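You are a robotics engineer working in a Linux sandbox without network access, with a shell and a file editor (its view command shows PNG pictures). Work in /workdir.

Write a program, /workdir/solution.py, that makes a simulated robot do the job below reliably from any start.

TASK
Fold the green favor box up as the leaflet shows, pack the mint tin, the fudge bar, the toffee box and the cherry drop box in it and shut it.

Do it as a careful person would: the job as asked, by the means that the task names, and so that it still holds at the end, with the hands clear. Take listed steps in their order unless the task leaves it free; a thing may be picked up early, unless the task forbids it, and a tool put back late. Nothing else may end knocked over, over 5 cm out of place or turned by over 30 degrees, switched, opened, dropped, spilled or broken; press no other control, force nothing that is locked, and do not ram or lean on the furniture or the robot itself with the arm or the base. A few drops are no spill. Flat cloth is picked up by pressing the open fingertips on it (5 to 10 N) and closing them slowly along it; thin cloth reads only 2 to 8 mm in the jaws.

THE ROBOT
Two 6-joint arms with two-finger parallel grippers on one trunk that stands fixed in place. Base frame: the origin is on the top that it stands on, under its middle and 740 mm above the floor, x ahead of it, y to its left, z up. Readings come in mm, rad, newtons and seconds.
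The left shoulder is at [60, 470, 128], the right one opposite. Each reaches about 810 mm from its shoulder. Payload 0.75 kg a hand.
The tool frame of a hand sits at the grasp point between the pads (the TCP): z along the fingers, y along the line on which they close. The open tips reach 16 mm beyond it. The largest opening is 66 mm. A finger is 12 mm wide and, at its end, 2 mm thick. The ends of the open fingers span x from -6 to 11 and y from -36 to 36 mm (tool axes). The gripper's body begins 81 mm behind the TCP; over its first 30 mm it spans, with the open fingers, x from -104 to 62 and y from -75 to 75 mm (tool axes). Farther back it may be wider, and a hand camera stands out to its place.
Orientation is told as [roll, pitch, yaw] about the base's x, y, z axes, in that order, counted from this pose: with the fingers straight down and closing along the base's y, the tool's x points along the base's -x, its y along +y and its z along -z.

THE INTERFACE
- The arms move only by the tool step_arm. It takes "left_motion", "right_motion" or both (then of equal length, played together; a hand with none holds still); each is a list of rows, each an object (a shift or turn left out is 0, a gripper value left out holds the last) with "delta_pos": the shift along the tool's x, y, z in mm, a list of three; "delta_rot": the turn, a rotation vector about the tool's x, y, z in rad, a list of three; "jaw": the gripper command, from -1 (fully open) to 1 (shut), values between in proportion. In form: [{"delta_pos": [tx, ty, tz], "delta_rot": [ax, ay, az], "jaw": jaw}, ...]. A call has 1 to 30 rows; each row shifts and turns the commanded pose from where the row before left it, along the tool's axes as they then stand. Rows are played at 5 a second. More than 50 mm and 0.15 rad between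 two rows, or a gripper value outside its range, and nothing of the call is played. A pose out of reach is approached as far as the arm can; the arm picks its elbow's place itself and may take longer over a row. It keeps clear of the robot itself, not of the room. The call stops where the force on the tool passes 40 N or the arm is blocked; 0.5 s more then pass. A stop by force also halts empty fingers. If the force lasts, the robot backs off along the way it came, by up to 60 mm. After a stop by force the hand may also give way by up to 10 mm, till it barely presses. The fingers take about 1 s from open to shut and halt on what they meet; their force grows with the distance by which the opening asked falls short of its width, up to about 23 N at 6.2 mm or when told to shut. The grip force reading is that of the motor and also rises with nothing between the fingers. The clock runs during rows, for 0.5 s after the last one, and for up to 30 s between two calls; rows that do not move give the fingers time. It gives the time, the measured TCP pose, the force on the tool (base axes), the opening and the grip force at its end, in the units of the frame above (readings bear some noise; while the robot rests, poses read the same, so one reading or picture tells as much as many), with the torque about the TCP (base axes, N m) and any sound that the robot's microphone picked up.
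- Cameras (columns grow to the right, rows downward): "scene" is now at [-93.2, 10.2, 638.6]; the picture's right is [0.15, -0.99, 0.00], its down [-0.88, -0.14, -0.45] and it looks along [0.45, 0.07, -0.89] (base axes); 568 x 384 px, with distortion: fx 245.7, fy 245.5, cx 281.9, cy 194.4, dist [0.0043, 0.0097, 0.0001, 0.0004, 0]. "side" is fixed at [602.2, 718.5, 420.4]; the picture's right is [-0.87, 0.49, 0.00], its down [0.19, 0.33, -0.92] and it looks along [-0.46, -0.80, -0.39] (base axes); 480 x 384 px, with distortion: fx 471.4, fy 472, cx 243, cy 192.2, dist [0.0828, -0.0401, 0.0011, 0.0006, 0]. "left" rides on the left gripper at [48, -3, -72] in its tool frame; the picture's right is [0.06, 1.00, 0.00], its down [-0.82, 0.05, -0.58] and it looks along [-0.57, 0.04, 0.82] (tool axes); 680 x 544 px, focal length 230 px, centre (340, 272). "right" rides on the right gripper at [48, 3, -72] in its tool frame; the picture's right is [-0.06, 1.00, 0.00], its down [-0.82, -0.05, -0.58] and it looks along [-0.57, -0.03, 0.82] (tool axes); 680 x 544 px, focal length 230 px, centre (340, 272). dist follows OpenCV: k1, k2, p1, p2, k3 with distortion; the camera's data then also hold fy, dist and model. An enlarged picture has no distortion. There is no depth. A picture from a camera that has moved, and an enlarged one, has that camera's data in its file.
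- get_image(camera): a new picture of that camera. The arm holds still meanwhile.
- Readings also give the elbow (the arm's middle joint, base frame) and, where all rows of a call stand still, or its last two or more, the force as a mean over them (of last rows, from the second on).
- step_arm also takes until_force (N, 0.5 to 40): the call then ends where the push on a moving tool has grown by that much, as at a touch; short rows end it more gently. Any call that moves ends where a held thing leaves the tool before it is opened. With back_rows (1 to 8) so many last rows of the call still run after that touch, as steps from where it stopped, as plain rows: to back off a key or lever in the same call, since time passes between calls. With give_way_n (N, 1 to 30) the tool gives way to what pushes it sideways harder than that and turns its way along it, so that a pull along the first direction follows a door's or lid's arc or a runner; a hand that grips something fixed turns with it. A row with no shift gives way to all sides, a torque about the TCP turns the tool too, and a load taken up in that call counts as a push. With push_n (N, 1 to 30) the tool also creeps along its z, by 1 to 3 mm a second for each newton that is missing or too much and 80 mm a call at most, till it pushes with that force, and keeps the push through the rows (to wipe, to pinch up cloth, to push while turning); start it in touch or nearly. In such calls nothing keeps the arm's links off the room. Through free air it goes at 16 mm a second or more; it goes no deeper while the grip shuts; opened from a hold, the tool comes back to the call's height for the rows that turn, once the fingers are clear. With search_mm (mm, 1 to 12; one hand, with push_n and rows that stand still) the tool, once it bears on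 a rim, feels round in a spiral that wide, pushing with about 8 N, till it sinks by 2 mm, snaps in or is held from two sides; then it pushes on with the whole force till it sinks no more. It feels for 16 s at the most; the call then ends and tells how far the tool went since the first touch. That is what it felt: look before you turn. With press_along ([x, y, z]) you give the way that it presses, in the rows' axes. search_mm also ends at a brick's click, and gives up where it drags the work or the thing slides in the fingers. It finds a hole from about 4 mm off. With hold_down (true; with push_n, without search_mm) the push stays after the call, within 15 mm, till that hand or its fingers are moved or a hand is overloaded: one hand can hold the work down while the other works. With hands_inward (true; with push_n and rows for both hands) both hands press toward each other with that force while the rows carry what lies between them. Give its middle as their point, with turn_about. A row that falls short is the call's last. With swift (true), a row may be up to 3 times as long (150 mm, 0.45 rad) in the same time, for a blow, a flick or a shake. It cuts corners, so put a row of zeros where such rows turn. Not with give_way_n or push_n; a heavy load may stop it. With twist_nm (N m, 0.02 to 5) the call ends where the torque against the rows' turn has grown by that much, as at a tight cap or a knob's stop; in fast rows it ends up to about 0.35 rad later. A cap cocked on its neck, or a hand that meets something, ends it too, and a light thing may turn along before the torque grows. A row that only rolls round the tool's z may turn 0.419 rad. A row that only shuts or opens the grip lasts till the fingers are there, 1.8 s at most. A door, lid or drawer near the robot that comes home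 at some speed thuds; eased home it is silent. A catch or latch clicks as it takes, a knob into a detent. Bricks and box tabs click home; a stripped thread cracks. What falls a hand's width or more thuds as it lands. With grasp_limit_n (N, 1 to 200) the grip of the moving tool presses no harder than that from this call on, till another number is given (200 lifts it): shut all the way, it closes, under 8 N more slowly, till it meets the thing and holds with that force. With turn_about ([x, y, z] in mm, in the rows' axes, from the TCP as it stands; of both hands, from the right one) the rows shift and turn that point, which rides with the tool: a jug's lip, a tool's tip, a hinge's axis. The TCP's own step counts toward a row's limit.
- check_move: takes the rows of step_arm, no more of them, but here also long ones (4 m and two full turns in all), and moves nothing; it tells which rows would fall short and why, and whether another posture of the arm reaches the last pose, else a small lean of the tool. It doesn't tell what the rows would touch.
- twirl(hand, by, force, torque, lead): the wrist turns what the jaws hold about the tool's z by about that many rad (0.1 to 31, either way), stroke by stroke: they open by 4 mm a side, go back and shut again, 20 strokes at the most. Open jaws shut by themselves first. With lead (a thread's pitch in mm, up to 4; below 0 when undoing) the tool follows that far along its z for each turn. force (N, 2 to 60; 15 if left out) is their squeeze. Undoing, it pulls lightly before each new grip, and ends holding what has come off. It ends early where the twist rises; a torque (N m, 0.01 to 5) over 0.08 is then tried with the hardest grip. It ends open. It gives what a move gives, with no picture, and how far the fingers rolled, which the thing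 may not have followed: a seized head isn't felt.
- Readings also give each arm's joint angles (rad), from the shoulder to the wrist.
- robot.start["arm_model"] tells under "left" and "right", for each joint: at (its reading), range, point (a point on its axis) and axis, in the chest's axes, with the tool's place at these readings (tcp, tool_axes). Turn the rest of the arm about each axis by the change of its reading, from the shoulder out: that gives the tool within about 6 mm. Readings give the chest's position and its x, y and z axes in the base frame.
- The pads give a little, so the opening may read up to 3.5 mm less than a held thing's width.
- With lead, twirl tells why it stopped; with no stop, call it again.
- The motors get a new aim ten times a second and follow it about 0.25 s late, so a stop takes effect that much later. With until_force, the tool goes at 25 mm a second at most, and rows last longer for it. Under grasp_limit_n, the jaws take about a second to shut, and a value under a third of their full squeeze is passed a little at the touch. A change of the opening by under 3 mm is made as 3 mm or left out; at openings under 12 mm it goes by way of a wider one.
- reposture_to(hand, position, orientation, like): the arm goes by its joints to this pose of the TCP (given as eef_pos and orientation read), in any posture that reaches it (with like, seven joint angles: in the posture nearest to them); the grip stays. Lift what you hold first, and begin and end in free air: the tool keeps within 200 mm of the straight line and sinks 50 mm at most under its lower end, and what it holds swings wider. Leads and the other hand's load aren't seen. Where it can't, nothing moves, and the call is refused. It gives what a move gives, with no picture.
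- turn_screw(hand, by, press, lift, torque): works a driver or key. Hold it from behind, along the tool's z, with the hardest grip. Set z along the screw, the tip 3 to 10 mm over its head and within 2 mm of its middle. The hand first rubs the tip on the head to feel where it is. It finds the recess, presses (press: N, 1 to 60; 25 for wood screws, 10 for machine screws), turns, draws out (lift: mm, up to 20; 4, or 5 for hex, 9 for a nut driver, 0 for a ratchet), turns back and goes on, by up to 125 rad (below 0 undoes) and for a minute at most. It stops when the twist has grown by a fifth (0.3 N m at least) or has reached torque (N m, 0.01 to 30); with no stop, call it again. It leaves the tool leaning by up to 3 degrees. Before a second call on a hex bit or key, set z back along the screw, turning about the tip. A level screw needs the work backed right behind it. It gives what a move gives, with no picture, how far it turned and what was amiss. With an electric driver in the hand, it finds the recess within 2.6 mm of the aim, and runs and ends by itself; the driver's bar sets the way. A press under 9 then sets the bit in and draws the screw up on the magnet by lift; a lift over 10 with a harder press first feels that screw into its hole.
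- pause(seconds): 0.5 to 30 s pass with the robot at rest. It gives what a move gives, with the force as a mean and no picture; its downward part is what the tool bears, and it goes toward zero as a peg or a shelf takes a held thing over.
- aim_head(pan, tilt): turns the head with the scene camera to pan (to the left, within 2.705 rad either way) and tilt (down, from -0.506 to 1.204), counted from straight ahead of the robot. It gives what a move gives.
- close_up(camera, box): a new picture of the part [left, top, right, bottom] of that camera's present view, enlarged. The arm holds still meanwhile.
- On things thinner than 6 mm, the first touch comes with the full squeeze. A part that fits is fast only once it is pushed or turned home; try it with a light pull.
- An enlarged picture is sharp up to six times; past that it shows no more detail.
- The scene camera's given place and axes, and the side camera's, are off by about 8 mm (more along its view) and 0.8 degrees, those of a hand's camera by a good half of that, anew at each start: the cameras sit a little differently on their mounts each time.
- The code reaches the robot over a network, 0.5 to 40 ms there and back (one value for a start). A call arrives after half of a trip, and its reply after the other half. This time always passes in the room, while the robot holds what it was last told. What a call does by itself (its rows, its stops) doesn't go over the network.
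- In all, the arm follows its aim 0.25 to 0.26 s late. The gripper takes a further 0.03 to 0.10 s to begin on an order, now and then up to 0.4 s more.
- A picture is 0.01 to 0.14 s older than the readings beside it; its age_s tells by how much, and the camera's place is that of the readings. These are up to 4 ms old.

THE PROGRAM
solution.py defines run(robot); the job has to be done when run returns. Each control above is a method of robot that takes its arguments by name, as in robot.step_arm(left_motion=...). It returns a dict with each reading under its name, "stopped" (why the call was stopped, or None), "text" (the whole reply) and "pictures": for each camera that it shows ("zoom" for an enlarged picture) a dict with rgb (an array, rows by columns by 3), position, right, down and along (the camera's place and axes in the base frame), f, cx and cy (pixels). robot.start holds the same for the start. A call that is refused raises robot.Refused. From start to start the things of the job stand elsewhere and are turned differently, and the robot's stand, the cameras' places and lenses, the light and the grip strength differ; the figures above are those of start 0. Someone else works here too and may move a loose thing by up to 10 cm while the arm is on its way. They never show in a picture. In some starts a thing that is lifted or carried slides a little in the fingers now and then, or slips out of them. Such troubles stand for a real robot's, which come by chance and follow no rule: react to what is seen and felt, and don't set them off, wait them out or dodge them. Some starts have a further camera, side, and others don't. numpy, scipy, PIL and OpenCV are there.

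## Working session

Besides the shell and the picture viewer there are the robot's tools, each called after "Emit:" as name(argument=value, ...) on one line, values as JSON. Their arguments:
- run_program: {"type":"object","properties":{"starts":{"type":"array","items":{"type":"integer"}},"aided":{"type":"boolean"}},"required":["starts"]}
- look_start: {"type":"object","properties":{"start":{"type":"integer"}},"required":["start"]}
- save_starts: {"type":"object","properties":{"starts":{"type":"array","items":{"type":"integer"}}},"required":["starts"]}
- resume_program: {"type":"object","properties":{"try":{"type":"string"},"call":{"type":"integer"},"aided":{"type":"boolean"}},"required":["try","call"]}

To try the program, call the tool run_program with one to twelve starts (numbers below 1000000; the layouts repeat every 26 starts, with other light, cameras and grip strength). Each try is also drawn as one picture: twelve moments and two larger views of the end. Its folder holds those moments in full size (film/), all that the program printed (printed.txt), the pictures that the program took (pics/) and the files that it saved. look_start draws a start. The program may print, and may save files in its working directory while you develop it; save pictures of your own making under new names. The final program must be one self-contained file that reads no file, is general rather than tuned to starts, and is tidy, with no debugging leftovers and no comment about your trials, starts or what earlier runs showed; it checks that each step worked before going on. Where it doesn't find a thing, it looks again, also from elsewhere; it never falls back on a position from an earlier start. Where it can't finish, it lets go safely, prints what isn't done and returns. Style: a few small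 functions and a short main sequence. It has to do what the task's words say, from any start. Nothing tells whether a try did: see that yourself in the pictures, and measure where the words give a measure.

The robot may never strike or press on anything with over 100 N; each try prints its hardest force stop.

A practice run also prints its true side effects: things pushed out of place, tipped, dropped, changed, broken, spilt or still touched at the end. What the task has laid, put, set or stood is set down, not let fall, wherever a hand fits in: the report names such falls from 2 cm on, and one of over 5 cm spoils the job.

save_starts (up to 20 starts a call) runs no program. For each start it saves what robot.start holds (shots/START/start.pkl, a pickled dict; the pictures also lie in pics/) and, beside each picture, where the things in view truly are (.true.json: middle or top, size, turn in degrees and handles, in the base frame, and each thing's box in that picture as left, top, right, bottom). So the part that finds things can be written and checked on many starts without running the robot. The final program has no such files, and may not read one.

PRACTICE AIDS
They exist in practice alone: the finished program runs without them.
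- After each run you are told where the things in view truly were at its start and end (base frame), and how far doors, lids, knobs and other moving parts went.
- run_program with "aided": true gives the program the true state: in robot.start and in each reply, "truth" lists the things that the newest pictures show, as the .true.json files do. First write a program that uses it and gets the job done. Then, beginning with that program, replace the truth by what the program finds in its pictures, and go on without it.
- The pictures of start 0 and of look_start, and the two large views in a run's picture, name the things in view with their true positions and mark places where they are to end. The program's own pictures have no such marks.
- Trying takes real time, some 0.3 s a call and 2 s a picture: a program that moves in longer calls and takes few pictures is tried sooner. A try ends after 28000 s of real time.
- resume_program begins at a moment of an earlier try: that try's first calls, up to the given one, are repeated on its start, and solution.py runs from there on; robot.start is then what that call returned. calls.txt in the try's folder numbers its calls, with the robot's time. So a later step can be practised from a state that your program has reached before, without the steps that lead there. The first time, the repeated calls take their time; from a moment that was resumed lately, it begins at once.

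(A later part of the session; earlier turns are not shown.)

```bash
cd /workdir; cat dev/p1_model.py dev/p2_see.py
```

```text
"""Folds the green favor box as its leaflet shows, packs the four sweets in it and shuts it.

Lengths are in mm and angles in degrees, but for joints. The box frame has its origin on the
table under the middle of the floor, x toward the front wall, y along it and z up.
"""
import re
from contextlib import suppress
from functools import partial

import cv2
import numpy as np
from scipy.ndimage import gaussian_filter, map_coordinates
from scipy.optimize import minimize
from scipy.spatial.transform import Rotation

X, Y, Z = np.eye(3)


class Failed(Exception):
    """A step did not work."""


# ---------------------------------------------------------------- poses

def unit(v):
    return np.asarray(v, float) / np.linalg.norm(v)


def pose(place=(0, 0, 0), axes=np.eye(3)):
    T = np.eye(4)
    T[:3, :3], T[:3, 3] = axes, place
    return T


def turn(axis, degrees, about=(0, 0, 0)):
    R = cv2.Rodrigues(np.radians(degrees) * np.asarray(axis, float))[0]
    return pose(about - R @ about, R)


def nudge(six):
    """The pose of a small shift and a rotation vector."""
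    return pose(six[:3]) @ turn(six[3:], 1)


def apply(T, points):
    return np.asarray(points, float) @ T[:3, :3].T + T[:3, 3]


def rotvec(R):
    return Rotation.from_matrix(R[:3, :3]).as_rotvec()


def between(A, B, share):
    R = A[:3, :3] @ cv2.Rodrigues(share * rotvec(A[:3, :3].T @ B[:3, :3]))[0]
    return pose(A[:3, 3] + share * (B[:3, 3] - A[:3, 3]), R)


# ---------------------------------------------------------------- the box

CARD = 3.0
FLOOR_X, FLOOR_Y, WALL = 54.0, 93.2, 53.3


def blank():
    """Each panel's parent, a point and the axis of its crease, and its outline on the flat blank."""
    def both(half):
        return half + [(x, -y) for x, y in half[::-1]]

    panels = {
        'floor': (None, (0, 0), Z, both([(54, 93.2), (-54, 93.2)])),
        'front': ('floor', (54, 0), -Y, both([(97, 3), (107.4, 11), (107.4, 90.2), (54, 90.2)])),
        'back': ('floor', (-54, 0), Y, both([(-54, 90.2), (-107.4, 90.2)])),
        'lid': ('back', (-107.4, 0), Y, both([(-107.4, 82), (-211.4, 82)])),
        'tuck': ('lid', (-211.4, 0), Y, both([(-211.4, 76.7), (-236, 76.7), (-246, 73.5), (-254.5, 65), (-257.5, 54)])),
    }
    ear = [(57.6, 90), (57.6, 134.6), (61.4, 139.1), (89.5, 139.1), (103.5, 114), (105.6, 90)]
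    wing = [(-110, 82), (-110, 86), (-114.7, 96), (-121, 103.4), (-129, 110), (-140, 117.4), (-153.5, 125),
            (-189, 125), (-204.2, 82)]
    for side, mark in ((1, '+'), (-1, '-')):
        for name, parent, crease, outline in (
                ('front ear', 'front', 90, ear),
                ('back ear', 'back', 90, [(-x, y) for x, y in ear]),
                ('outer', 'floor', 93.2, [(55.5, 93.2), (55.5, 146.2), (-55.5, 146.2), (-55.5, 93.2)]),
                ('top', 'outer' + mark, 146.2, [(51.5, 146.2), (51.2, 153.2), (-51.2, 153.2), (-51.5, 146.2)]),
                ('inner', 'top' + mark, 153.2, [(51.2, 153.2), (48.6, 203.4), (-48.6, 203.4), (-51.2, 153.2)]),
                ('wing', 'lid', 82, wing)):
            panels[name + mark] = (parent, (0, side * crease), side * X, [(x, side * y) for x, y in outline])
    return panels


PANELS = blank()
NAMES = list(PANELS)
OUTLINES = [[(x, y, CARD / 2) for x, y in panel[3]] for panel in PANELS.values()]
SLOTS = [[(a * x, b * y) for x, y in ((17.6, 84.2), (39.6, 84.2), (39.6, 88.6), (17.6, 88.6))]
         for a in (1, -1) for b in (1, -1)]


def panel_poses(angles):
    """How each panel has moved from the flat blank, in the box frame, at these fold angles."""
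    poses = {'floor': np.eye(4)}
    for name in NAMES[1:]:
        parent, point, axis, _ = PANELS[name]
        poses[name] = poses[parent] @ turn(axis, angles.get(name, 0), np.array([*point, CARD / 2]))
    return poses


def inside(outline, point):
    return cv2.pointPolygonTest(np.float32(outline), (float(point[0]), float(point[1])), False) > 0


def edge_samples():
    """Points along the cut edges: panel number, place on the blank, outward normal, and whether
    a neighbour lies against that edge while the blank is flat."""
    rows = []
    outlines = [(k, PANELS[name][3], 1) for k, name in enumerate(NAMES) if k] + [(0, slot, -1) for slot in SLOTS]
    for k, outline, outward in outlines:
        corners = np.array(outline, float)
        for a, b in zip(corners, np.roll(corners, -1, 0)):
            length = np.linalg.norm(b - a)
            normal = np.array([b[1] - a[1], a[0] - b[0]]) / length
            normal *= -outward if inside(outline, (a + b) / 2 + 0.3 * normal) else outward
            for along in np.linspace(2, length - 2, int(length / 3)) if length > 6 else ():
                point = a + (b - a) * along / length
                near = [reach for reach in (0.5, 4) if k and any(inside(p[3], point + reach * normal)
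                                                                 for p in PANELS.values())]
                if 0.5 not in near:
                    rows.append((k, *point, *normal, bool(near)))
    rows = np.array(rows)
    flat = np.zeros((len(rows), 1))
    return rows[:, 0].astype(int), np.c_[rows[:, 1:3], flat + CARD / 2], np.c_[rows[:, 3:5], flat], rows[:, 5] > 0


EDGE_PANEL, EDGE_POINT, EDGE_NORMAL, EDGE_SLIT = edge_samples()
PANEL_MAP = np.full((480, 560), -1, np.int32)
for number, panel in enumerate(PANELS.values()):
    cv2.fillPoly(PANEL_MAP, [np.int32(np.round(np.array(panel[3]) + (280, 240)))], number)


def hidden(points, own, eye, poses):
    """Which of the points some other panel hides from the eye."""
    covered = np.zeros(len(points), bool)
    for k, T in enumerate(poses):
        a, b = apply(np.linalg.inv(T), eye), apply(np.linalg.inv(T), points)
        share = (CARD / 2 - a[2]) / (b[:, 2] - a[2] + 1e-9)
        hit = a + share[:, None] * (b - a)
        column, row = np.clip(hit[:, :2] + (280.5, 240.5), 0, (559, 479)).astype(int).T
        covered |= (share > 0) & (share < 1) & (PANEL_MAP[row, column] == k) & (own != k)
    return covered


# ---------------------------------------------------------------- the sweets

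SWEET_HEIGHT = 17.0
# Length, width and the range of hues, as an angle in the plane of log(red / green) and log(blue / green).
SWEETS = {'fudge bar': (75, 34, (304, 342)), 'cherry drop box': (70, 36, (345, 395)),
          'mint tin': (60, 40, (105, 165)), 'toffee box': (65, 42, (265, 303))}


def sweet_corners(name, place, heights=(0, SWEET_HEIGHT)):
    """The corners of a sweet whose place is x, y and the bearing of its length."""
    length, width, _ = SWEETS[name]
    corners = [(x * length / 2, y * width / 2, z) for z in heights for x in (1, -1) for y in (1, -1)]
    return apply(pose((*place[:2], 0)) @ turn(Z, place[2]), corners)


# ---------------------------------------------------------------- the arms

HANDS = ('left', 'right')
SIDE = {'left': 1, 'right': -1}
JOINTS = [0, 1, 3, 4, 5, 6]
FINGERTIP = pose((3.5, 0, 16.4))
# The outline of a finger's end as its camera sees it: outer edge, end, inner edge (fingertip frame, shut).
FINGER_END = np.array([(9.6, 2.1, -15.6), (5.1, 0, -0.6), (-5.05, 0, -0.6), (-9.55, 1.0, -15.6)])
OPEN = 66.0


def read_tool(reply, hand):
    axes = Rotation.from_euler('xyz', reply[hand + '_orientation']).as_matrix() @ np.diag([-1.0, 1, -1])
    return pose(reply[hand + '_eef_pos'], axes)


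class Chain:
    """An arm's kinematics as its motors see them."""

    def __init__(self, start, hand):
        model, chest = start['arm_model'][hand], np.array(start['chest position'])
        self.rest, self.range = np.array(model['at'])[JOINTS], np.array(model['range'])[JOINTS]
        self.points = np.array(model['point'])[JOINTS] + chest
        self.axes = np.array([unit(model['axis'][j]) for j in JOINTS])
        self.tool = pose(model['tcp'] + chest, Rotation.from_matrix(np.transpose(model['tool_axes'])).as_matrix())

    def links(self, q):
        T, moved = np.eye(4), []
        for axis, point, angle in zip(self.axes, self.points, np.degrees(q - self.rest)):
            T = T @ turn(axis, angle, point)
            moved.append(T)
        return np.array(moved)

    def forward(self, q):
        return self.links(q)[-1] @ self.tool

    def jacobian(self, q):
        links = self.links(q)
        axes = np.einsum('jab,jb->ja', links[:, :3, :3], self.axes)
        points = np.einsum('jab,jb->ja', links[:, :3, :3], self.points) + links[:, :3, 3]
        return np.vstack([np.cross(axes, (links[-1] @ self.tool)[:3, 3] - points).T, axes.T])

    def solve(self, goal, q, forward=None):
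        """The joint angles next to q at which forward gives the goal, and by how much that is missed."""
        forward, scale = forward or self.forward, np.array([1, 1, 1, 200, 200, 200])
        for _ in range(60):
            T = forward(q)
            error = np.r_[goal[:3, 3] - T[:3, 3], rotvec(goal[:3, :3] @ T[:3, :3].T)] * scale
            if np.abs(error).max() < 0.02:
                break
            J = self.jacobian(q) * scale[:, None]
            step = np.linalg.solve(J.T @ J + 4 * np.eye(6), J.T @ error)
            q = q + step * min(1, 0.3 / np.abs(step).max())
        return q, np.abs(error).max()


# ---------------------------------------------------------------- seeing

class Picture:
    def __init__(self, data):
        self.rgb, self.focal = data['rgb'], data['f']
        self.centre = np.array([data['cx'], data['cy']]) - 0.5
        if 'dist' in data:
            lens = np.array([[self.focal, 0, self.centre[0]], [0, data['fy'], self.centre[1]], [0, 0, 1]])
            self.rgb = cv2.undistort(self.rgb, lens, np.array(data['dist'], float))
        axes = Rotation.from_matrix(np.c_[data['right'], data['down'], data['along']]).as_matrix()
        self.told = pose(data['position'], axes)
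        colour = self.rgb.astype(np.float32)
        self.green = colour[..., 1] - colour[..., 0]
        self.light = colour.max(2)
        self.card = self.green > 0.13 * self.light + 4

    def project(self, camera, points):
        seen = (points - camera[:3, 3]) @ camera[:3, :3]
        return seen[..., :2] / np.maximum(seen[..., 2:], 1e-3) * self.focal + self.centre

    def patches(self, hues):
        """The convex outlines of the things whose hue against the table's white lies in a range: as far as
        that hue reaches, pale or vivid, and as far as their sharp edges do, since glare may bleach them."""
        colour = cv2.GaussianBlur(self.rgb.astype(np.float32), (0, 0), 0.8)
        dimmest = colour.min(2)
        colour /= np.median(colour[dimmest >= np.percentile(dimmest, 85)], axis=0)
        red, green, blue = np.log(colour + 0.04).transpose(2, 0, 1)
        hue, vivid = np.degrees(np.arctan2(blue - green, red - green)), np.hypot(blue - green, red - green)
        tinted = ((hue - hues[0]) % 360 < hues[1] - hues[0]) & (colour.max(2) > 0.15)
        masks = [cv2.morphologyEx(np.uint8(tinted & (vivid > least)), cv2.MORPH_OPEN, np.ones((3, 3)))
                 for least in (0.07, 0.14, 0.3)]
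        edges = cv2.Canny(np.uint8(np.clip(200 * colour, 0, 255)), 50, 100)
        for mask in (*masks, masks[0] | edges):
            mask = cv2.morphologyEx(mask, cv2.MORPH_CLOSE, np.ones((5, 5)))
            for patch in cv2.findContours(mask, cv2.RETR_EXTERNAL, cv2.CHAIN_APPROX_SIMPLE)[0]:
                if cv2.contourArea(patch) > 30:
                    hull = cv2.convexHull(patch)
                    within = cv2.fillConvexPoly(np.zeros_like(mask), hull, 1) > 0
                    if np.mean((tinted[within] - 0.5) * vivid[within] ** 2) > 0.005:
                        yield np.float32(hull[:, 0])


def sample(image, pixels, outside=np.nan):
    return map_coordinates(image, [pixels[..., 1], pixels[..., 0]], order=1, cval=outside)


def normals(pixels, along, outward):
    """Unit normals in the picture of edges through pixels and along, pointing to outward's side."""
    normal = (along - pixels)[:, ::-1] * (1, -1)
    normal *= np.sign((normal * (outward - pixels)).sum(1))[:, None]
    return normal / (np.linalg.norm(normal, axis=1)[:, None] + 1e-9)


def steepest_fall(image, pixels, normal, reach):
    """How far along each normal the image falls most steeply, and how steeply per pixel."""
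    steps = np.arange(-reach - 1, reach + 1.01, 0.5)
    profile = sample(gaussian_filter(image, max(0.7, reach / 10)), pixels[:, None] + normal[:, None] * steps[:, None])
    fall = np.nan_to_num(profile[:, :-2] - profile[:, 2:])
    k = (fall * np.exp(-0.5 * (steps[1:-1] / reach) ** 2))[:, 1:-1].argmax(1) + 1
    before, peak, after = (fall[np.arange(len(k)), k + d] for d in (-1, 0, 1))
    shift = np.clip(0.5 * (before - after) / np.minimum(before - 2 * peak + after, -1e-6), -1, 1)
    return steps[k + 1] + 0.5 * shift, peak * (peak >= np.maximum(before, after))


def finger_outline(gap):
    """Points on the outline of the fingers' ends, and at each the way along it and the way out of the finger."""
    edges = np.diff(FINGER_END, axis=0)
    points = (FINGER_END[:-1] + np.linspace(0.15, 0.85, 12)[:, None, None] * edges).reshape(-1, 3) + (0, gap / 2, 0)
    along, outward = np.tile(edges / 20, (12, 1)), np.tile([(1, 0, 0), (0, -1, 0), (0, -1, 0)], (12, 1))
    return [np.vstack([a, a * (1, -1, 1)]) for a in (points, along, outward)]


class Belief:
    """A Kalman filter over the errors of the arms and the cameras, the box's pose and its fold angles."""

    def __init__(self, chains):
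        spreads = {'scene': [6, 6, 6, 0.6, 0.6, 0.6], 'box': [0.01] * 6, 'folds': [0.01] * (len(NAMES) - 1),
                   'jitter': [0.01] * 6}
        for hand in HANDS:
            spreads.update({hand + ' joints': [1, 0.7, 0.7, 3, 3, 4], hand + ' base': [2, 2, 2, 0.4, 0.4, 0.4],
                            hand + ' tip': [1, 0.7, 1], hand + ' camera': [4, 4, 7, 0.4, 0.4, 0.4]})
        ends = np.cumsum([len(s) for s in spreads.values()])
        self.index = {key: np.arange(end - len(s), end) for (key, s), end in zip(spreads.items(), ends)}
        self.index.update({name: self.index['folds'][k:k + 1] for k, name in enumerate(NAMES[1:])})
        self.spreads, self.chains = np.concatenate(list(spreads.values())), chains
        self.forget()

    def forget(self):
        self.x, self.P = np.zeros(len(self.spreads)), np.diag(self.spreads ** 2)

    def __getitem__(self, key):
        return self.x[self.index[key]]

    def reset(self, key, spread, value=None):
        """Forgets what is known of these numbers, down to the given spread."""
        i = self.index[key]
        self.P[i, :] = self.P[:, i] = 0
        self.P[i, i] = np.square(spread)
        if value is not None:
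            self.x[i] = value

    def angles(self):
        return dict(zip(NAMES[1:], self['folds']))

    def box(self):
        x, y, z, roll, pitch, yaw = self['box']
        return pose((x, y, z)) @ turn(Z, yaw) @ turn((roll, pitch, 0), 1)

    def panels(self):
        return self.box() @ np.array(list(panel_poses(self.angles()).values()))

    def fingertip(self, hand, q):
        """The true pose of the middle between the fingers' ends at these motor angles."""
        chain = self.chains[hand]
        shoulder = pose(chain.points[1])
        tool = chain.forward(q + np.radians(self[hand + ' joints']))
        return (shoulder @ nudge(self[hand + ' base']) @ np.linalg.inv(shoulder) @ tool @ FINGERTIP
                @ pose(self[hand + ' tip']))

    def slopes(self, function, keys):
        """The derivatives of a function of the state, by the state's numbers under these keys."""
        value = function()
        slopes = np.zeros(value.shape + self.x.shape)
        for i in np.concatenate([self.index[key] for key in keys]):
            self.x[i] += 0.01
            slopes[..., i] = (function() - value) / 0.01
            self.x[i] -= 0.01
        return slopes

    def fit(self, measure, reaches):
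        """Updates the state from edges sought over ever shorter reaches (pixels); gives the share that fit.
        measure(reach) gives each edge's offset, its derivatives, and the number of edges sought."""
        start, knowledge = self.x.copy(), np.linalg.inv(self.P)
        for reach in reaches:
            offset, slopes, sought = measure(reach)
            step, trust = np.zeros_like(self.x), np.ones(len(offset))
            for _ in range(6):
                weighted = slopes.T * trust / max(1.5, reach / 2) ** 2
                total = knowledge + weighted @ slopes
                step = np.linalg.solve(total, weighted @ offset - knowledge @ (self.x - start))
                trust = 1 / (1 + ((offset - slopes @ step) / max(0.8, reach / 4)) ** 2) ** 2
            self.x += step
        self.P = np.linalg.inv(total)
        return (np.abs(offset - slopes @ step) < 1.2).sum() / max(sought, 1)


class View:
    """A picture, and where its camera truly was as far as the belief knows."""

    def __init__(self, belief, data, arm=None):
        self.belief, self.picture, self.arm = belief, Picture(data), arm
        self.keys = ['scene', 'jitter']
        if arm:
            self.q, self.gap = arm.q.copy(), arm.gap
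            self.keys = [arm.hand + part for part in (' joints', ' base', ' tip', ' camera')] + ['jitter']

    def mount(self):
        return self.arm.mount @ nudge(self.belief[self.arm.hand + ' camera'])

    def camera(self):
        if self.arm:
            camera = self.belief.fingertip(self.arm.hand, self.q) @ self.mount()
        else:
            camera = self.picture.told @ nudge(self.belief['scene'])
        return camera @ nudge(self.belief['jitter'])

    def outline(self):
        """The box's cut edges in sight: their numbers, a function for their pixels, and their normals."""
        poses, camera = self.belief.panels(), self.camera()
        T = poses[EDGE_PANEL]
        middle = np.einsum('nab,nb->na', T[:, :3, :3], EDGE_POINT) + T[:, :3, 3]
        sight = camera[:3, 3] - middle
        facing = (sight * T[:, :3, 2]).sum(1) / np.linalg.norm(sight, axis=1)
        on_face = EDGE_POINT + np.outer(np.sign(facing) * CARD / 2, Z)

        def pixels(which, shift=0):
            moved = self.belief.panels()[EDGE_PANEL[which]]
            points = np.einsum('nab,nb->na', moved[:, :3, :3], (on_face + shift)[which]) + moved[:, :3, 3]
            return self.picture.project(self.camera(), points)

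        every = np.arange(len(middle))
        inward = middle + T[:, :3, 2] * (np.sign(facing) * CARD / 2)[:, None] \
            - np.einsum('nab,nb->na', T[:, :3, :3], EDGE_NORMAL)
        shown = (np.abs(facing) > 0.15) & (-sight @ camera[:3, 2] > 20) & ~hidden(inward, EDGE_PANEL, camera[:3, 3], poses)
        shown &= np.isfinite(sample(self.picture.green, pixels(every))) & ~(EDGE_SLIT & (middle[:, 2] < 8))
        which = every[shown]
        normal = normals(pixels(which), pixels(which, np.cross(EDGE_NORMAL, Z)), pixels(which, EDGE_NORMAL))
        return which, lambda: pixels(which), normal

    def box_edges(self, reach):
        picture = self.picture
        _, locate, normal = self.outline()
        pixels = locate()
        offset, fall = steepest_fall(picture.green, pixels, normal, reach)
        found = pixels + normal * offset[:, None]
        on_card = sample(picture.green, found - 2.5 * normal, 0) > 12
        good = on_card & (fall > 5 / max(1, reach / 7))
        if reach > 4:
            good &= sample(picture.light, found + 5 * normal, 0) > 75
        slopes = self.belief.slopes(lambda: (locate() * normal).sum(1), self.keys + ['box', 'folds'])
        return offset[good], slopes[good], (sample(picture.green, pixels - 2.5 * normal, 0) > 12).sum()

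    def finger_edges(self, reach):
        points, along, outward = finger_outline(self.gap)

        def locate(shift=0):
            return self.picture.project(self.mount(), points + shift)

        normal = normals(locate(), locate(along), locate(outward))
        offset, fall = steepest_fall(-np.sqrt(self.picture.light), locate(), normal, reach)
        slopes = self.belief.slopes(lambda: (locate() * normal).sum(1), [self.arm.hand + ' camera'])
        return 2 * offset[fall > 0.4], 2 * slopes[fall > 0.4], len(points)

    def search_fingers(self):
        """Shifts the camera on its mount to where the fingers' outline is darkest within and lightest outside."""
        points, _, outward = finger_outline(self.gap)
        mount, light = self.arm.mount, gaussian_filter(np.log(self.picture.light + 10), 1)
        shifts = np.mgrid[-13.5:14:1.5, -13.5:14:1.5, -25.5:26:1.5].reshape(3, -1).T
        seen = points - (shifts @ mount[:3, :3].T)[:, None]
        outside, within = (sample(light, self.picture.project(mount, seen + side * outward), 0) for side in (1, -1))
        contrast = np.clip(outside - within, -0.4, 0.4).mean(1)
        self.belief.x[self.belief.index[self.arm.hand + ' camera'][:3]] = shifts[contrast.argmax()]

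    def search_box(self):
        """Steps each loose number of the box to where its shape covers the most green and the least ground.
        Gives how much of the green in sight that explains."""
        belief, picture, camera = self.belief, self.picture, self.camera()
        pixels = np.indices(picture.card.shape)[::-1].reshape(2, -1).T
        off_leaflet = self.on_plane(pixels, 0)[:, 0].reshape(picture.card.shape) > -50
        evidence = np.where(picture.card, 1, -1 * (picture.light > 75)) * off_leaflet
        doubt = 25 * (picture.focal / np.linalg.norm(camera[:3, 3] - belief.box()[:3, 3])) ** 2
        start, spread = belief.x.copy(), np.sqrt(np.diag(belief.P))

        def cover():
            shape = np.zeros(evidence.shape, np.uint8)
            for T, outline in zip(belief.panels(), OUTLINES):
                cv2.fillPoly(shape, [np.int32(16 * picture.project(camera, apply(T, outline)))], 1, shift=4)
            return (evidence * shape).sum()

        def merit(i, value):
            belief.x[i] = value
            return cover() - doubt * abs(value - start[i]) / spread[i]

        loose = [i for i in np.r_[belief.index['box'], belief.index['folds']] if spread[i] > 3]
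        for reach in (3, 2, 1, 0.5, 0.2):
            for i in loose:
                belief.x[i] = max(belief.x[i] + spread[i] * np.linspace(-reach, reach, 13), key=lambda v: merit(i, v))
        belief.P[loose, loose] = 9
        return cover() / max((evidence > 0).sum(), 1)

    def fit_box(self, reaches):
        self.belief.reset('jitter', [0.4, 0.4, 0.4, 0.15, 0.15, 0.15] if self.arm else [0.2] * 3 + [0.02] * 3, 0)
        return self.belief.fit(self.box_edges, reaches)

    def on_plane(self, pixels, height):
        camera, picture = self.camera(), self.picture
        rays = np.c_[(pixels - picture.centre) / picture.focal, np.ones(len(pixels))] @ camera[:3, :3].T
        return camera[:3, 3] + rays * ((height - camera[2, 3]) / rays[:, 2])[:, None]

    def from_above(self, image, frame, size, step):
        """The image laid onto the plane z = 0 of a frame: rows run along its x, columns along its y."""
        x, y = np.meshgrid(*(np.arange(-s, s + step / 2, step) for s in size), indexing='ij')
        pixels = self.picture.project(self.camera(), apply(frame, np.stack([x, y, 0 * x], -1))).astype(np.float32)
        return cv2.remap(image, pixels[..., 0], pixels[..., 1], cv2.INTER_LINEAR)


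def find_blank(view):
    """Where the flat blank lies (x, y, yaw), from its green shape, and how well that matches."""
    table = view.from_above(np.float32(view.picture.card), pose((200, 0, CARD)), (520, 580), 4)
    best = (0, None)
    for yaw in np.arange(-70, 71, 2):
        turned = cv2.getRotationMatrix2D((280, 240), -yaw, 0.25) + ((0, 0, -208), (0, 0, -168))
        shape = cv2.warpAffine(np.float32(PANEL_MAP >= 0), turned, (145, 145)).T
        _, score, _, (column, row) = cv2.minMaxLoc(cv2.matchTemplate(table, shape, cv2.TM_CCOEFF_NORMED))
        if score > best[0]:
            best = (score, (4 * (row + 72) - 320, 4 * (column + 72) - 580, yaw))
    return best


def find_sweet(view, name, allowed, heights=(0, SWEET_HEIGHT)):
    """How well the best patch of a sweet's colour matches its shape between two heights (0 to 1), and its place."""
    camera, best = view.camera(), (0, None)

    def mismatch(place, patch):
        shape = cv2.convexHull(np.float32(view.picture.project(camera, sweet_corners(name, place, heights))))
        shared = cv2.intersectConvexConvex(shape, patch)[0]
        return 1 - shared / (cv2.contourArea(shape) + cv2.contourArea(patch) - shared)

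    for patch in view.picture.patches(SWEETS[name][2]):
        flat = np.float32(view.on_plane(patch, heights[1] - 3)[:, :2])
        middle = (flat.min(0) + flat.max(0)) / 2
        if not (600 < cv2.contourArea(flat) < 9000 and allowed(middle)):
            continue
        start = min(([*middle, bearing] for bearing in range(0, 180, 10)), key=lambda place: mismatch(place, patch))
        fit = minimize(mismatch, start, (patch,), 'Nelder-Mead',
                       options={'initial_simplex': start + 5 * np.eye(4, 3), 'xatol': 0.1, 'fatol': 1e-3})
        best = max(best, (1 - fit.fun, fit.x), key=lambda found: found[0])
    return best


def find_edge(view, middle, bearing, size):
    """Where the table ends along a bearing, within a strip about a point."""
    frame = pose((*middle, 0)) @ turn(Z, bearing)
    table = view.from_above(np.float32(view.picture.rgb[..., 2]), frame, size, 2)
    fall = np.median((table[:-4] - table[4:]) / (table[:-4] + table[4:] + 1), axis=1)
    return apply(frame, (4 - size[0] + 2 * fall.argmax(), 0, 0))
```

```bash
cd /workdir; cat dev/p3_move.py dev/p4_cal.py
```

```text
# ---------------------------------------------------------------- moving

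STIFFNESS = np.array([60, 265, 227, 78, 37, 10.4])
FRICTION = np.array([4, 16, 10, 4, 5, 4]) * 1e-3


def grasp(tip, bearing, lean, roll=0):
    """A pose of the fingertips. The hand leans from upright toward a bearing. At roll 0 the fingers close
    across that bearing, with the camera underneath."""
    return pose(tip) @ turn(Z, bearing) @ turn(Y, lean) @ turn(Z, roll) @ turn(X, 180)


class Arm:
    """Plans in true poses of the fingertips and leads the soft joints by what their friction holds back."""

    def __init__(self, start, hand, belief):
        self.hand, self.side, self.belief, self.chain = hand, SIDE[hand], belief, belief.chains[hand]
        self.mount = np.linalg.inv(read_tool(start, hand) @ FINGERTIP) @ Picture(start['pictures'][hand]).told
        self.sag, self.calibrated, self.taken_from = np.zeros(3), False, None
        self.read(start)
        self.let_be()

    def read(self, reply):
        rough = np.array(reply[self.hand + '_joint angles'])[JOINTS]
        self.q = self.chain.solve(read_tool(reply, self.hand), rough)[0]
        self.gap = reply[self.hand + '_finger_gap']

    def let_be(self):
        """Takes the measured pose as the commanded one, as the robot does at the start and after a stop."""
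        self.aim, self.command = self.q.copy(), self.chain.forward(self.q)
        self.heading, self.bias, self.push = np.zeros(6), np.zeros(6), np.zeros(3)

    def tip(self, q=None):
        return self.belief.fingertip(self.hand, self.q if q is None else q)

    @property
    def goal(self):
        return self.tip(self.aim)

    @property
    def is_aside(self):
        return self.goal[2, 3] > 160 and abs(self.goal[1, 3]) > 280

    @property
    def facing(self):
        """The sign of the box's y on this arm's side."""
        return self.side if self.belief.box()[0, 0] > 0 else -self.side

    def at(self, tip, bearing, lean, roll=0, lower=0):
        """A grasp in the box frame, told as for the left hand and mirrored for the right. With the gap
        between the fingers given as lower, the point is that of the lower finger."""
        s = self.facing
        return self.belief.box() @ grasp(np.multiply(tip, (1, s, 1)), s * bearing, lean, s * roll) \
            @ pose((0, -s * np.sign(roll) * lower / 2, 0))

    def joints_for(self, goal, q):
        q, miss = self.chain.solve(goal, q, self.tip)
        if miss > 1 or (q < self.chain.range[:, 0] + 0.02).any() or (q > self.chain.range[:, 1] - 0.02).any():
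            raise Failed(f'the {self.hand} hand cannot reach {np.round(goal[:3, 3])}')
        return q

    def posture_for(self, goal):
        """The joint angles for a goal with the forearm turned least."""
        found = []
        for bend, roll in ((1, 0), (1, 2), (1, -2), (-1, 0), (-1, 2), (-1, -2)):
            try:
                found.append(self.joints_for(goal, np.r_[self.chain.rest[:3], 0, bend, roll]))
            except Failed:
                pass
        if not found:
            raise Failed(f'the {self.hand} hand cannot reach {np.round(goal[:3, 3])}')
        return min(found, key=lambda q: abs(q[3]) + (q[4] < 0))

    def row(self, q, push):
        """The row that takes the joints to q, with the fingertips pushing with a force (N) on what they touch."""
        self.heading = np.clip(self.heading + (q - self.aim) / 1e-3, -1, 1)
        self.bias *= np.exp(-np.abs(q - self.aim) / 0.04)
        self.aim, self.push = q, push
        strain = self.chain.jacobian(q)[:3].T @ push / 1000 / STIFFNESS
        self.heading = np.clip(self.heading + 0.3 * strain / FRICTION, -1, 1)
        lag = FRICTION * self.heading
        reach = np.hypot(*(apply(self.chain.forward(q), (0, 0, -100)) - self.chain.points[1])[:2])
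        lag[1] += (reach - 330) * (2.2e-5 * self.heading[1] - 5.5e-5)
        command = pose(-self.sag) @ self.chain.forward(q + lag + self.bias + strain)
        step = np.linalg.inv(self.command) @ command
        self.command = command
        return {'delta_pos': step[:3, 3].tolist(), 'delta_rot': rotvec(step).tolist()}


class Rig:
    def __init__(self, robot):
        self.robot, self.reply = robot, robot.start
        self.belief = Belief({hand: Chain(robot.start, hand) for hand in HANDS})
        self.arms = self.left, self.right = [Arm(robot.start, hand, self.belief) for hand in HANDS]
        self.scene = Picture(robot.start['pictures']['scene'])
        self.edge, self.ends, self.sweets, self.amiss, self.clicks = None, None, {}, None, 0

    def both(self, value):
        return dict.fromkeys(self.arms, value)

    def nearer(self, place):
        return self.left if place[1] > 0 else self.right

    def call(self, control, **arguments):
        self.reply = getattr(self.robot, control)(**arguments)
        self.clicks += self.reply['text'].count('click')
        for arm in self.arms if control in ('step_arm', 'pause') else ():
            arm.read(self.reply)
        return self.reply

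    def play(self, plans, gap=None, **options):
        """Plays each arm's list of joint angles and pushes. Card that slips from the fingers is no cause to stop."""
        gap, slips = gap or {}, 0
        while any(plans.values()):
            rows = {arm: [arm.row(*step) if step else {} for step in plan[:30]] for arm, plan in plans.items()}
            for arm in gap:
                rows[arm][0]['jaw'] = 1 - 2 * gap[arm] / OPEN
            stop = self.call('step_arm', **{arm.hand + '_motion': rows[arm] for arm in rows}, **options)['stopped']
            done = 30
            if 'short by' in self.reply['text']:
                stop = 'the pose is out of reach'
            if stop:
                log('STOP', stop)
                for arm in self.arms:
                    arm.let_be()
                slips += 1
                if 'left the tool' not in stop or slips > 3 or any(arm.taken_from is not None for arm in plans):
                    raise Failed('a move was stopped: ' + stop)
                done = int(re.search(r'row (\d+)', stop)[1]) - 1
            plans = {arm: plan[done:] for arm, plan in plans.items()}

    def move(self, paths, speed=120, gap=None, push=None):
        """Leads each arm through its list of poses, at a speed in mm/s. The fingers go to their gap at
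        once; the push (N, per arm) is reached by the end of the first stretch."""
        plans = {arm: [(arm.aim, arm.push)] for arm in paths}
        for goals in zip(*paths.values()):
            starts = [arm.tip(plan[-1][0]) for arm, plan in plans.items()]
            pushes = [(plan[-1][1], np.array((push or {}).get(arm, (0, 0, 0)), float)) for arm, plan in plans.items()]
            span = max(max(np.linalg.norm(b[:3, 3] - a[:3, 3]) * 5 / speed,
                           np.linalg.norm(rotvec(a.T @ b)) / min(0.09, speed / 700), np.linalg.norm(g - f) / 2.5)
                       for a, b, (f, g) in zip(starts, goals, pushes))
            count = max(1, int(np.ceil(span - 0.1)))
            for share in np.arange(1, count + 1) / count:
                for (arm, plan), a, b, (f, g) in zip(plans.items(), starts, goals, pushes):
                    plan.append((arm.joints_for(between(a, b, share), plan[-1][0]), f + share * (g - f)))
        self.play({arm: plan[1:] for arm, plan in plans.items()}, gap)

    def swing(self, goals, gap=None):
        """Takes arms by their joints to poses in free air, and learns there how far they sag."""
        ways = {arm: np.linspace(arm.aim, arm.posture_for(goal), 41) for arm, goal in goals.items()}
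        steps = [np.linalg.inv(arm.tip(p)) @ arm.tip(q) for arm, way in ways.items() for p, q in zip(way, way[1:])]
        count = int(np.ceil(40 * max(max(np.linalg.norm(T[:3, 3]) / 30, np.linalg.norm(rotvec(T)) / 0.1)
                                     for T in steps)))
        count = max(count, *(int(np.abs(way[-1] - way[0]).max() / 0.14) + 1 for way in ways.values()))
        self.play({arm: [(q, np.zeros(3)) for q in np.linspace(way[0], way[-1], count + 1)[1:]]
                   for arm, way in ways.items()}, gap)
        for arm in goals:
            arm.sag = np.clip(arm.sag + 0.3 * (arm.tip() - arm.goal)[:3, 3], -8, 8)

    def clear(self, arm, goals):
        """Whether the arm passes through these poses without meeting the robot itself."""
        way = list(np.linspace(arm.aim, arm.posture_for(goals[0]), 9)[1:])
        for goal in goals[1:]:
            way.append(arm.joints_for(goal, way[-1]))
        poses = [arm.command] + [arm.chain.forward(q) for q in way]
        steps = [np.linalg.inv(a) @ b for a, b in zip(poses, poses[1:])]
        rows = [{'delta_pos': step[:3, 3].tolist(), 'delta_rot': rotvec(step).tolist()} for step in steps]
        return 'fall short' not in self.call('check_move', **{arm.hand + '_motion': rows})['text']

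    def settle(self, *arms, within=0.7):
        """Corrects the commands of hands in free air till they stand at their goals."""
        for _ in range(5):
            off = [arm for arm in arms if np.linalg.norm((arm.tip() - arm.goal)[:3, 3]) > within]
            if not off:
                return
            for arm in off:
                error = arm.aim - arm.q
                matters = np.linalg.norm(arm.chain.jacobian(arm.q)[:3], axis=0) * np.abs(error) > within / 2
                back = matters & (error * arm.heading < 0)
                arm.heading = np.where(back, np.sign(error), arm.heading)
                arm.bias = np.where(back, -0.35 * FRICTION * arm.heading, arm.bias + 0.9 * error * matters).clip(-0.04, 0.04)
            self.play({arm: [(arm.aim, arm.push)] for arm in off})

    def grip(self, gaps, force=200):
        self.play({arm: [None] for arm in gaps}, gaps, grasp_limit_n=force)

    def wait(self, seconds):
        self.call('pause', seconds=seconds)

    def hand_view(self, arm):
        return View(self.belief, self.call('get_image', camera=arm.hand)['pictures'][arm.hand], arm)

    def scene_view(self, points=None, margin=6):
        """The head's picture, enlarged to the part that shows the points if any are given."""
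        if points is None:
            return View(self.belief, self.call('get_image', camera='scene')['pictures']['scene'])
        pixels = self.scene.project(self.scene.told @ nudge(self.belief['scene']), np.array(points, float))
        size = np.array(self.scene.rgb.shape[1::-1])
        box = np.r_[np.clip(pixels.min(0) - margin, 0, size - 20), np.clip(pixels.max(0) + margin, 20, size)]
        return View(self.belief, self.call('close_up', camera='scene', box=box.tolist())['pictures']['zoom'])


# ---------------------------------------------------------------- getting ready

def stance(arm, tip, out=0, ahead=0, roll=0):
    """A pose of the fingertips. Upright, the fingers point down and close along x, with the camera on the
    arm's own side. The hand is rolled about the fingers, then leant out to that side and ahead to +x."""
    upright = pose(axes=np.c_[arm.side * Y, arm.side * X, -Z])
    return pose(tip) @ turn(Y, ahead) @ turn(X, -arm.side * out) @ turn(Z, arm.side * roll) @ upright


def place_blank(rig):
    view = rig.scene_view()
    match, place = find_blank(view)
    if match < 0.6:
        raise Failed('the flat box is not in sight')
    rig.belief.reset('box', [20, 20, 0.01, 0.01, 0.01, 5], [place[0], place[1], 0, 0, 0, place[2]])
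    view.fit_box((6, 4, 3, 2))


def calibrate(rig):
    """Learns where the fingertips and the cameras truly are, from views of the flat blank."""
    rig.belief.forget()
    rig.call('aim_head', pan=0, tilt=1.1)
    rig.scene = rig.scene_view().picture
    stances = (((250, 190, 150), 20, 0, 20), ((300, 170, 110), 30, 25, 60), ((290, 130, 70), 10, 10, 95),
               ((230, 150, 70), 50, 0, 0), ((200, 150, 90), 25, -15, -70), ((230, 130, 110), 20, 0, 0))
    for k, ((x, y, z), *lean) in enumerate(stances):
        rig.move({arm: [stance(arm, (x, arm.side * y, z), *lean)] for arm in rig.arms}, gap=rig.both(OPEN))
        if k == 0:
            place_blank(rig)
        for arm in rig.arms:
            view = rig.hand_view(arm)
            if k == 0:
                view.search_fingers()
            fingers = rig.belief.fit(view.finger_edges, (5, 3, 2))
            blank = view.fit_box((40, 30, 20, 12, 8, 5, 3, 2) if k < 3 else (12, 6, 3, 2))
            arm.calibrated = fingers > 0.52 and blank > 0.35
            log('cal', k, arm.hand, round(fingers, 2), round(blank, 2), rig.belief[arm.hand + ' tip'])
    rig.scene_view(apply(rig.belief.box(), EDGE_POINT)).fit_box((8, 4, 2))
    view = rig.scene_view()
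    rig.edge = find_edge(view, (380, 0), 0, (180, 420))[0]
    rig.ends = [find_edge(view, (rig.edge - 60, 660 * side), 90 * side, (124, 50))[1] for side in (-1, 1)]
    log('scene', rig.belief['box'], 'edge', rig.edge, np.array(rig.ends))


def is_calibrated(rig):
    return all(arm.calibrated for arm in rig.arms)
```

```bash
cd /workdir; cat dev/p5_fold.py
```

```text
# ---------------------------------------------------------------- folding

OVERHANG, HOME = 82, (230, 0, -180)


def polar(centre, radius, angle, below=0):
    """A point of a panel that has turned up by an angle about centre, as (outward, up), or one below it."""
    c, s = np.cos(np.radians(angle)), np.sin(np.radians(angle))
    return centre[0] + radius * c + below * s, centre[1] + radius * s - below * c


def own(arm, panel):
    """The name of that one of a pair of panels which lies on an arm's side."""
    return panel + ('+' if arm.facing > 0 else '-')


def raised(T, height):
    return pose((0, 0, height)) @ T


def backed(T, distance):
    return T @ pose((0, 0, -distance))


def press(rig, spots, force=9, clear=45):
    """Sets fingertips down on the card."""
    rig.move({arm: [raised(T, clear), raised(T, 8)] for arm, T in spots.items()})
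    rig.move({arm: [T] for arm, T in spots.items()}, speed=40)
    rig.move({arm: [T] for arm, T in spots.items()}, push={arm: (0, 0, -force) for arm in spots})


def lift_off(rig, *arms, height=60):
    rig.move({arm: [arm.goal, raised(arm.goal, 10)] for arm in arms}, speed=60)
    rig.move({arm: [raised(arm.goal, height)] for arm in arms})


def stand_by(rig, *arms):
    """Takes hands aside, out of the head's sight of the box."""
    rig.swing({arm: grasp((290, 300 * arm.side, 170), -45 * arm.side + 180, 5) for arm in arms})


def rise(rig, arm, height):
    if arm.goal[2, 3] < height:
        rig.move({arm: [raised(arm.goal, height - arm.goal[2, 3])]})


def retreat(rig):
    for arm in rig.arms:
        rise(rig, arm, 90)
    stand_by(rig, *rig.arms)


def let_go(rig, *arms, gap=40):
    rig.grip({arm: gap for arm in arms})
    rig.move({arm: [backed(arm.goal, 70)] for arm in arms})


def expect(rig, spread, angles):
    for name, angle in angles.items():
        rig.belief.reset(name, spread, angle)


def look(rig, *guesses, spread=10, arm=None):
    """Finds the box anew, from the head or an arm, folded about as in the one of these guesses that fits best."""
    belief = rig.belief
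    before = belief.x.copy(), belief.P.copy()
    extent = [apply(belief.box() @ T, outline) for guess in guesses or [{}]
              for T, outline in zip(panel_poses({**belief.angles(), **guess}).values(), OUTLINES)]
    for shift, yaw, margin in ((10, 5, 12), (40, 15, 60)):
        view, fits = rig.hand_view(arm) if arm else rig.scene_view(np.vstack(extent), margin), []
        for guess in guesses or [{}]:
            belief.x, belief.P = (part.copy() for part in before)
            belief.reset('box', [shift, shift, 0.01, 0.01, 0.01, yaw])
            expect(rig, spread, guess)
            fits.append((view.search_box(), belief.x, belief.P))
        match, belief.x, belief.P = max(fits, key=lambda fit: fit[0])
        if match > 0.7:
            share = view.fit_box((8, 4, 2))
            log('look', np.array([f[0] * 100 for f in fits]), round(share, 2), belief['box'][[0, 1, 5]], {k: round(v) for k, v in belief.angles().items() if any(k in g for g in guesses)})
            return belief.angles()
        log('look BAD', np.array([f[0] * 100 for f in fits]))
    belief.x, belief.P = before
    raise Failed('the box is not as expected')


def near(rig, x, yaw, within):
    """Whether the box stands straight ahead at this distance and bearing."""
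    return (np.abs(rig.belief['box'][[0, 1, 5]] - (x, 0, yaw)) < np.multiply(within, (1, 2, 0.8))).all()


def pinch(rig, *arms):
    rig.grip({arm: 0 for arm in arms}); log('pinch', [arm.gap for arm in arms])
    if min(arm.gap for arm in arms) < 1:
        raise Failed('the fingers missed the card')


def square_up(rig):
    """Slides the flat blank under the fingertips till its front wall hangs squarely over the far edge."""
    spots = {arm: arm.at((-10, 115, 3), 90, 30, 90) for arm in rig.arms}
    rig.swing({arm: raised(T, 60) for arm, T in spots.items()}, gap=rig.both(0))
    press(rig, spots, 4)
    for _ in range(4):
        look(rig)
        if near(rig, rig.edge - OVERHANG, 0, 4):
            break
        box, goal = rig.belief.box(), pose((rig.edge - OVERHANG, 0, 0))
        way = [between(box, goal, share) @ np.linalg.inv(box) for share in (0.25, 0.5, 0.75, 1)]
        rig.move({arm: [pose(apply(T, arm.goal[:3, 3]), arm.goal[:3, :3]) for T in way] for arm in rig.arms},
                 speed=50, push={arm: arm.push for arm in rig.arms})
        rig.belief.x[rig.belief.index['box']] = rig.edge - OVERHANG, 0, 0, 0, 0, 0
    lift_off(rig, *rig.arms)


def is_square(rig):
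    look(rig)
    return near(rig, rig.edge - OVERHANG, 0, 5)


def raise_front(rig):
    """Folds the front wall up with a finger from under its overhang, and past upright so that it stays."""
    left, right = rig.arms

    def finger(radius, angle):
        x, z = polar((FLOOR_X, CARD / 2), radius, angle)
        return right.at((x, 35, z), 52, 50 - 0.2 * max(0, angle - 90))

    hold = left.at((-35, 0, 3.5), 110, 35)
    rig.swing({left: raised(hold, 50), right: raised(finger(85, 0), 60)}, gap={left: OPEN, right: 0})
    press(rig, {left: hold})
    look(rig)
    rig.move({right: [finger(85, 10), finger(78, -12)]})
    rig.move({right: [finger(50, -17)]}, speed=40)
    rig.move({right: [finger(46, angle) for angle in np.linspace(-10, 165, 15)]}, speed=60)
    state(rig, 'over')
    rig.wait(18)
    rig.move({right: [finger(46, angle) for angle in (150, 130, 110, 90)] + [finger(90, 70)]})
    lift_off(rig, left, right, height=90)


def front_stands(rig):
    return look(rig, *({'front': wall, 'front ear+': ear, 'front ear-': ear} for wall, ear in ((90, -20), (45, 0), (0, 0))))['front'] > 78


def half_turn(start, end):
    """The box's way, as x, y and yaw, by the middle of the table where it has room to turn."""
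    way = np.linspace(start, end, 13)[1:]
    way[:, :2] += ((245, 20) - way[:, :2]) * np.minimum(1, 1.3 * np.sin(np.radians(way[:, 2:])) ** 2)
    return way


def turn_round(rig):
    """Takes the box by its front wall and slides it round, till its lid hangs over the far edge."""
    arm, goal = rig.left, (rig.edge - OVERHANG - 4, 0, -180)
    spot = apply(panel_poses(rig.belief.angles())['front'], (92, 32, CARD / 2))
    grip = rig.belief.box() @ grasp((*spot[:2], 30), 0, 0, -90)
    rig.swing({arm: backed(grip, 60)}, gap={arm: 40})
    rig.move({arm: [grip]}, speed=80)
    rig.settle(arm, within=1.5)
    pinch(rig, arm); state(rig, 'gripped')
    held = np.linalg.inv(rig.belief.box()) @ grip
    way = half_turn(rig.belief['box'][[0, 1, 5]], goal)
    rig.move({arm: [pose((x, y, 1)) @ turn(Z, yaw) @ held for x, y, yaw in way]}, speed=70)
    rig.belief.x[rig.belief.index['box'][[0, 1, 5]]] = goal
    let_go(rig, arm, gap=30)


def is_turned(rig):
    look(rig)
    return near(rig, rig.edge - OVERHANG - 4, -180, 10)


def raise_back(rig):
    """Folds the back wall up, and past upright, by a wing of the overhanging lid."""
    left, right = rig.arms

    def wing(back, lid, out=0):
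        box = rig.belief.box()
        return box @ panel_poses({'back': back, 'lid': lid})['lid'] @ np.linalg.inv(box) \
            @ right.at((-170, 98 + out, CARD / 2), 100, 90, -90)

    hold = left.at((14, -40, 3.5), 0, 14, 180)
    rig.swing({left: raised(hold, 75), right: raised(wing(0, 0, 50), 130)}, gap={left: OPEN, right: OPEN})
    press(rig, {left: hold})
    rig.move({right: [wing(0, -4, 50), wing(0, -4)]}, speed=80)
    pinch(rig, right)
    forward = rig.belief.box()[:3, 0]
    rig.move({right: [wing(back, 0) for back in np.linspace(10, 80, 7)]}, speed=70, push={right: Z}); state(rig, '80')
    rig.move({right: [wing(95, -15), wing(110, -33)]}, speed=40, push={right: 3 * forward - 2 * Z}); state(rig, '110')
    rig.move({right: [wing(123, -48), wing(137, -62)]}, speed=40, push={right: 2.5 * forward - 6 * Z}); full(rig, '137')
    force = 7
    for _ in range(8):
        rig.move({right: [wing(150, -68)]}, speed=20, push={right: -force * Z})
        rig.wait(2); state(rig, f'bear {force:.0f}')
        force = np.clip(force + 0.5 * (right.tip() - right.goal)[2, 3], 0, 18)
    full(rig, 'waited')
    rig.move({right: [wing(135, -60), wing(104, -48)]}, speed=70)
    rig.grip({right: 50}); full(rig, 'open')
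    rig.move({right: [wing(92, -42), wing(92, -42, 60)]}, speed=70); full(rig, 'out')
    lift_off(rig, left, height=100)


def back_stands(rig):
    guesses = ({'back': wall, 'lid': lid, 'back ear+': ear, 'back ear-': ear}
               for wall, lid, ear in ((90, -42, -30), (45, 0, 0), (0, 0, 0)))
    return look(rig, *guesses)['back'] > 75


def hold_front(rig, arm):
    """Pinches the front wall, holding it upright and the box on the table."""
    x = apply(panel_poses(rig.belief.angles())['front'], (92, 0, CARD / 2))[0]
    over = arm.at((x, 48, 28), 90, 15, 180)
    box = rig.belief.box()
    hold = box @ turn(Y, 2.5, (FLOOR_X, 0, 0)) @ np.linalg.inv(box) @ arm.at((FLOOR_X, 48, 28), 90, 15, 180)
    rig.swing({arm: backed(over, 60)}, gap={arm: 40})
    rig.move({arm: [over]}, speed=80)
    rig.settle(arm, within=1.5)
    rig.move({arm: [hold]}, speed=10, gap={arm: 0})
    expect(rig, 2, {'front': 88})


def fold_ear(rig, arm, wall):
    """Sweeps an ear inward, far enough that it springs back to square."""
    name = own(arm, wall + ' ear')
    end = 1 if wall == 'front' else -1

    def finger(angle, radius=39):
        ear = panel_poses({**rig.belief.angles(), name: angle})[name]
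        x, y, _ = apply(ear, (end * 76, arm.facing * (90 + radius), -7))
        if wall == 'front':
            return arm.at((x, abs(y), 18), 105, 20, 165)
        bearing, lean = (np.interp(angle, (55, 90, 125, 160), v) for v in ((90, 90, 55, 35), (40, 24, 15, 18)))
        return arm.at((x, abs(y), 18), bearing, lean, 290 - bearing)

    start = rig.belief[name][0] - 18
    outside = finger(start, 39 if wall == 'front' else 64)
    rig.swing({arm: raised(backed(outside, 45), 30)}, gap={arm: 0})
    rig.move({arm: [backed(outside, 45), outside, finger(start)]})
    rig.move({arm: [finger(angle) for angle in np.linspace(start, 158, 10)[1:]]}, speed=70)
    rig.wait(5); full(rig, name)
    rig.move({arm: [finger(angle) for angle in (140, 115, 90, 70)]})
    rig.move({arm: [backed(arm.goal, 30), raised(backed(arm.goal, 30), 40)]}); full(rig, 'rest')
    expect(rig, 3, {name: 88})


def fold_ears(rig):
    """Draws the box back from the edge and folds the ears that are still out."""
    for arm, other in (rig.arms[::-1], rig.arms):
        hold_front(rig, other); state(rig, 'held')
        shift = pose((*(HOME[:2] - rig.belief['box'][:2]), 0))
        if np.linalg.norm(shift[:3, 3]) > 10:
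            rig.move({other: [raised(shift @ other.goal, 1), shift @ other.goal]}, speed=70)
            rig.belief.x[rig.belief.index['box'][:2]] = HOME[:2]; state(rig, 'slid')
        look(rig)
        for wall in ('back', 'front'):
            if rig.belief[own(arm, wall + ' ear')] < 45:
                fold_ear(rig, arm, wall)
        let_go(rig, other); state(rig, 'let go')


def ears_are_in(rig):
    ears = {name: 88 for name in NAMES if 'ear' in name}
    look(rig, {'back': 84, 'lid': -42})
    angles = look(rig, ears, spread=50)
    expect(rig, 3, {name: 88 for name in ears if angles[name] > 45})
    return min(angles[name] for name in ears) > 45


def right_back(rig, arm):
    """Draws the back wall upright again by an ear: the inner walls roll over only between upright walls."""
    def ear(back):
        box = rig.belief.box()
        return box @ turn(Y, back - 90, (-FLOOR_X, 0, CARD / 2)) @ np.linalg.inv(box) \
            @ arm.at((-27, 90, 24), 90, 0, 90) @ turn(Y, 20)

    rig.swing({arm: backed(ear(84), 65)}, gap={arm: 40})
    rig.move({arm: [ear(84)]}, speed=80)
    rig.grip({arm: 0}); full(rig, 'ear')
    rig.move({arm: [ear(95)]}, speed=30, push={arm: -3 * Z}); full(rig, 'upright')
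    let_go(rig, arm); full(rig, 'righted')
    expect(rig, 2, {'back': 88})


def astride(arm, y, z, lean=48, gap=0):
    return arm.at((12, y, z), 90, lean, -90, gap)


def roll_side(rig, arm, other, heel):
    """Raises an outer wall and rolls its inner wall over the ears. The other hand holds the box, and tilts
    it about its far end, the heel, to let a finger under the card."""
    rig.swing({arm: astride(arm, 228, 60)}, gap={arm: 0})
    rig.move({arm: [astride(arm, 222, 7)]}, speed=80)
    rig.settle(arm, within=1.5)
    box, hold = rig.belief.box(), other.goal
    tilted = box @ turn(X, 5 * arm.facing, (0, -heel * arm.facing, 0)) @ np.linalg.inv(box) @ hold
    rig.move({other: [raised(tilted, 4)]}, speed=30); full(rig, 'lifted')
    rig.move({arm: [astride(arm, 188, 8)]}, speed=50)
    rig.move({other: [hold], arm: [astride(arm, 185, 20)]}, speed=30, push={other: -4 * Z})
    rig.move({arm: [astride(arm, 176, 42)]}, speed=60)
    rig.grip({arm: 48})
    rig.move({arm: [astride(arm, *polar((FLOOR_Y, 1.5), 89, a), 48, -48) for a in (55, 70, 85, 95)]}, speed=70); full(rig, 'up')
    rig.move({arm: [astride(arm, y, z, lean, 48) for y, z, lean in ((103, 48, 48), (98, 38, 45), (97, 36, 28), (97, 33, 10))]},
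             speed=60); full(rig, 'down')
    for gap, z in ((44, 18), (40, 7), (30, 7), (22, 7), (14, 7)):
        rig.move({arm: [astride(arm, 96, z, 1, gap)]}, speed=40, gap={arm: gap}); state(rig, f'gap {gap}')
    seat_tabs(rig, arm)


def seat_tabs(rig, *arms):
    """Squeezes rolled walls and leans inward, so that the inner fingertips drive the tabs into their slots."""
    rig.grip({arm: 0 for arm in arms}); tabs(rig, 'shut')
    rig.move({arm: [astride(arm, 90, 8, lean) for lean in (-7, 0)] for arm in arms}, speed=8); state(rig, 'seated'); tabs(rig)


def straddle(rig, *arms):
    rig.swing({arm: astride(arm, 90, 90, 0) for arm in arms}, gap={arm: 34 for arm in arms})
    rig.move({arm: [astride(arm, 90, 8, 0)] for arm in arms}, speed=60)
    seat_tabs(rig, *arms)


def fold_sides(rig):
    left, right = rig.arms
    if rig.belief[own(left, 'outer')] > 80:
        straddle(rig, left)
    else:
        hold_front(rig, right)
        right_back(rig, left)
        roll_side(rig, left, right, 205)
        let_go(rig, right)
    if rig.belief[own(right, 'outer')] < 80:
        roll_side(rig, right, left, 95)
    let_go(rig, left, right, gap=30)


def sides_stand(rig):
    def side(mark, *angles):
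        return {panel + mark: angle for panel, angle in zip(('outer', 'top', 'inner'), angles)}

    states = ((90, 88, 92), (45, 45, 45), (0, 0, 0))
    angles = look(rig, *({**side('+', *a), **side('-', *b)} for a in states for b in states), spread=3)
    return min(angles['outer+'], angles['outer-']) > 80


def lock_sides(rig):
    """Presses the rolled walls home."""
    if not tabs_have_clicked(rig):
        straddle(rig, *rig.arms)
        let_go(rig, *rig.arms, gap=30)
    spots = {arm: arm.at((6, 89, 56), 90, 0, 180) for arm in rig.arms}
    rig.swing({arm: raised(T, 40) for arm, T in spots.items()}, gap=rig.both(44))
    press(rig, spots, 12, clear=20)
    rig.wait(2); state(rig, 'pressed')
    lift_off(rig, *rig.arms, height=40); tabs(rig, 'lifted')


def tabs_have_clicked(rig):
    return rig.clicks >= 4
```

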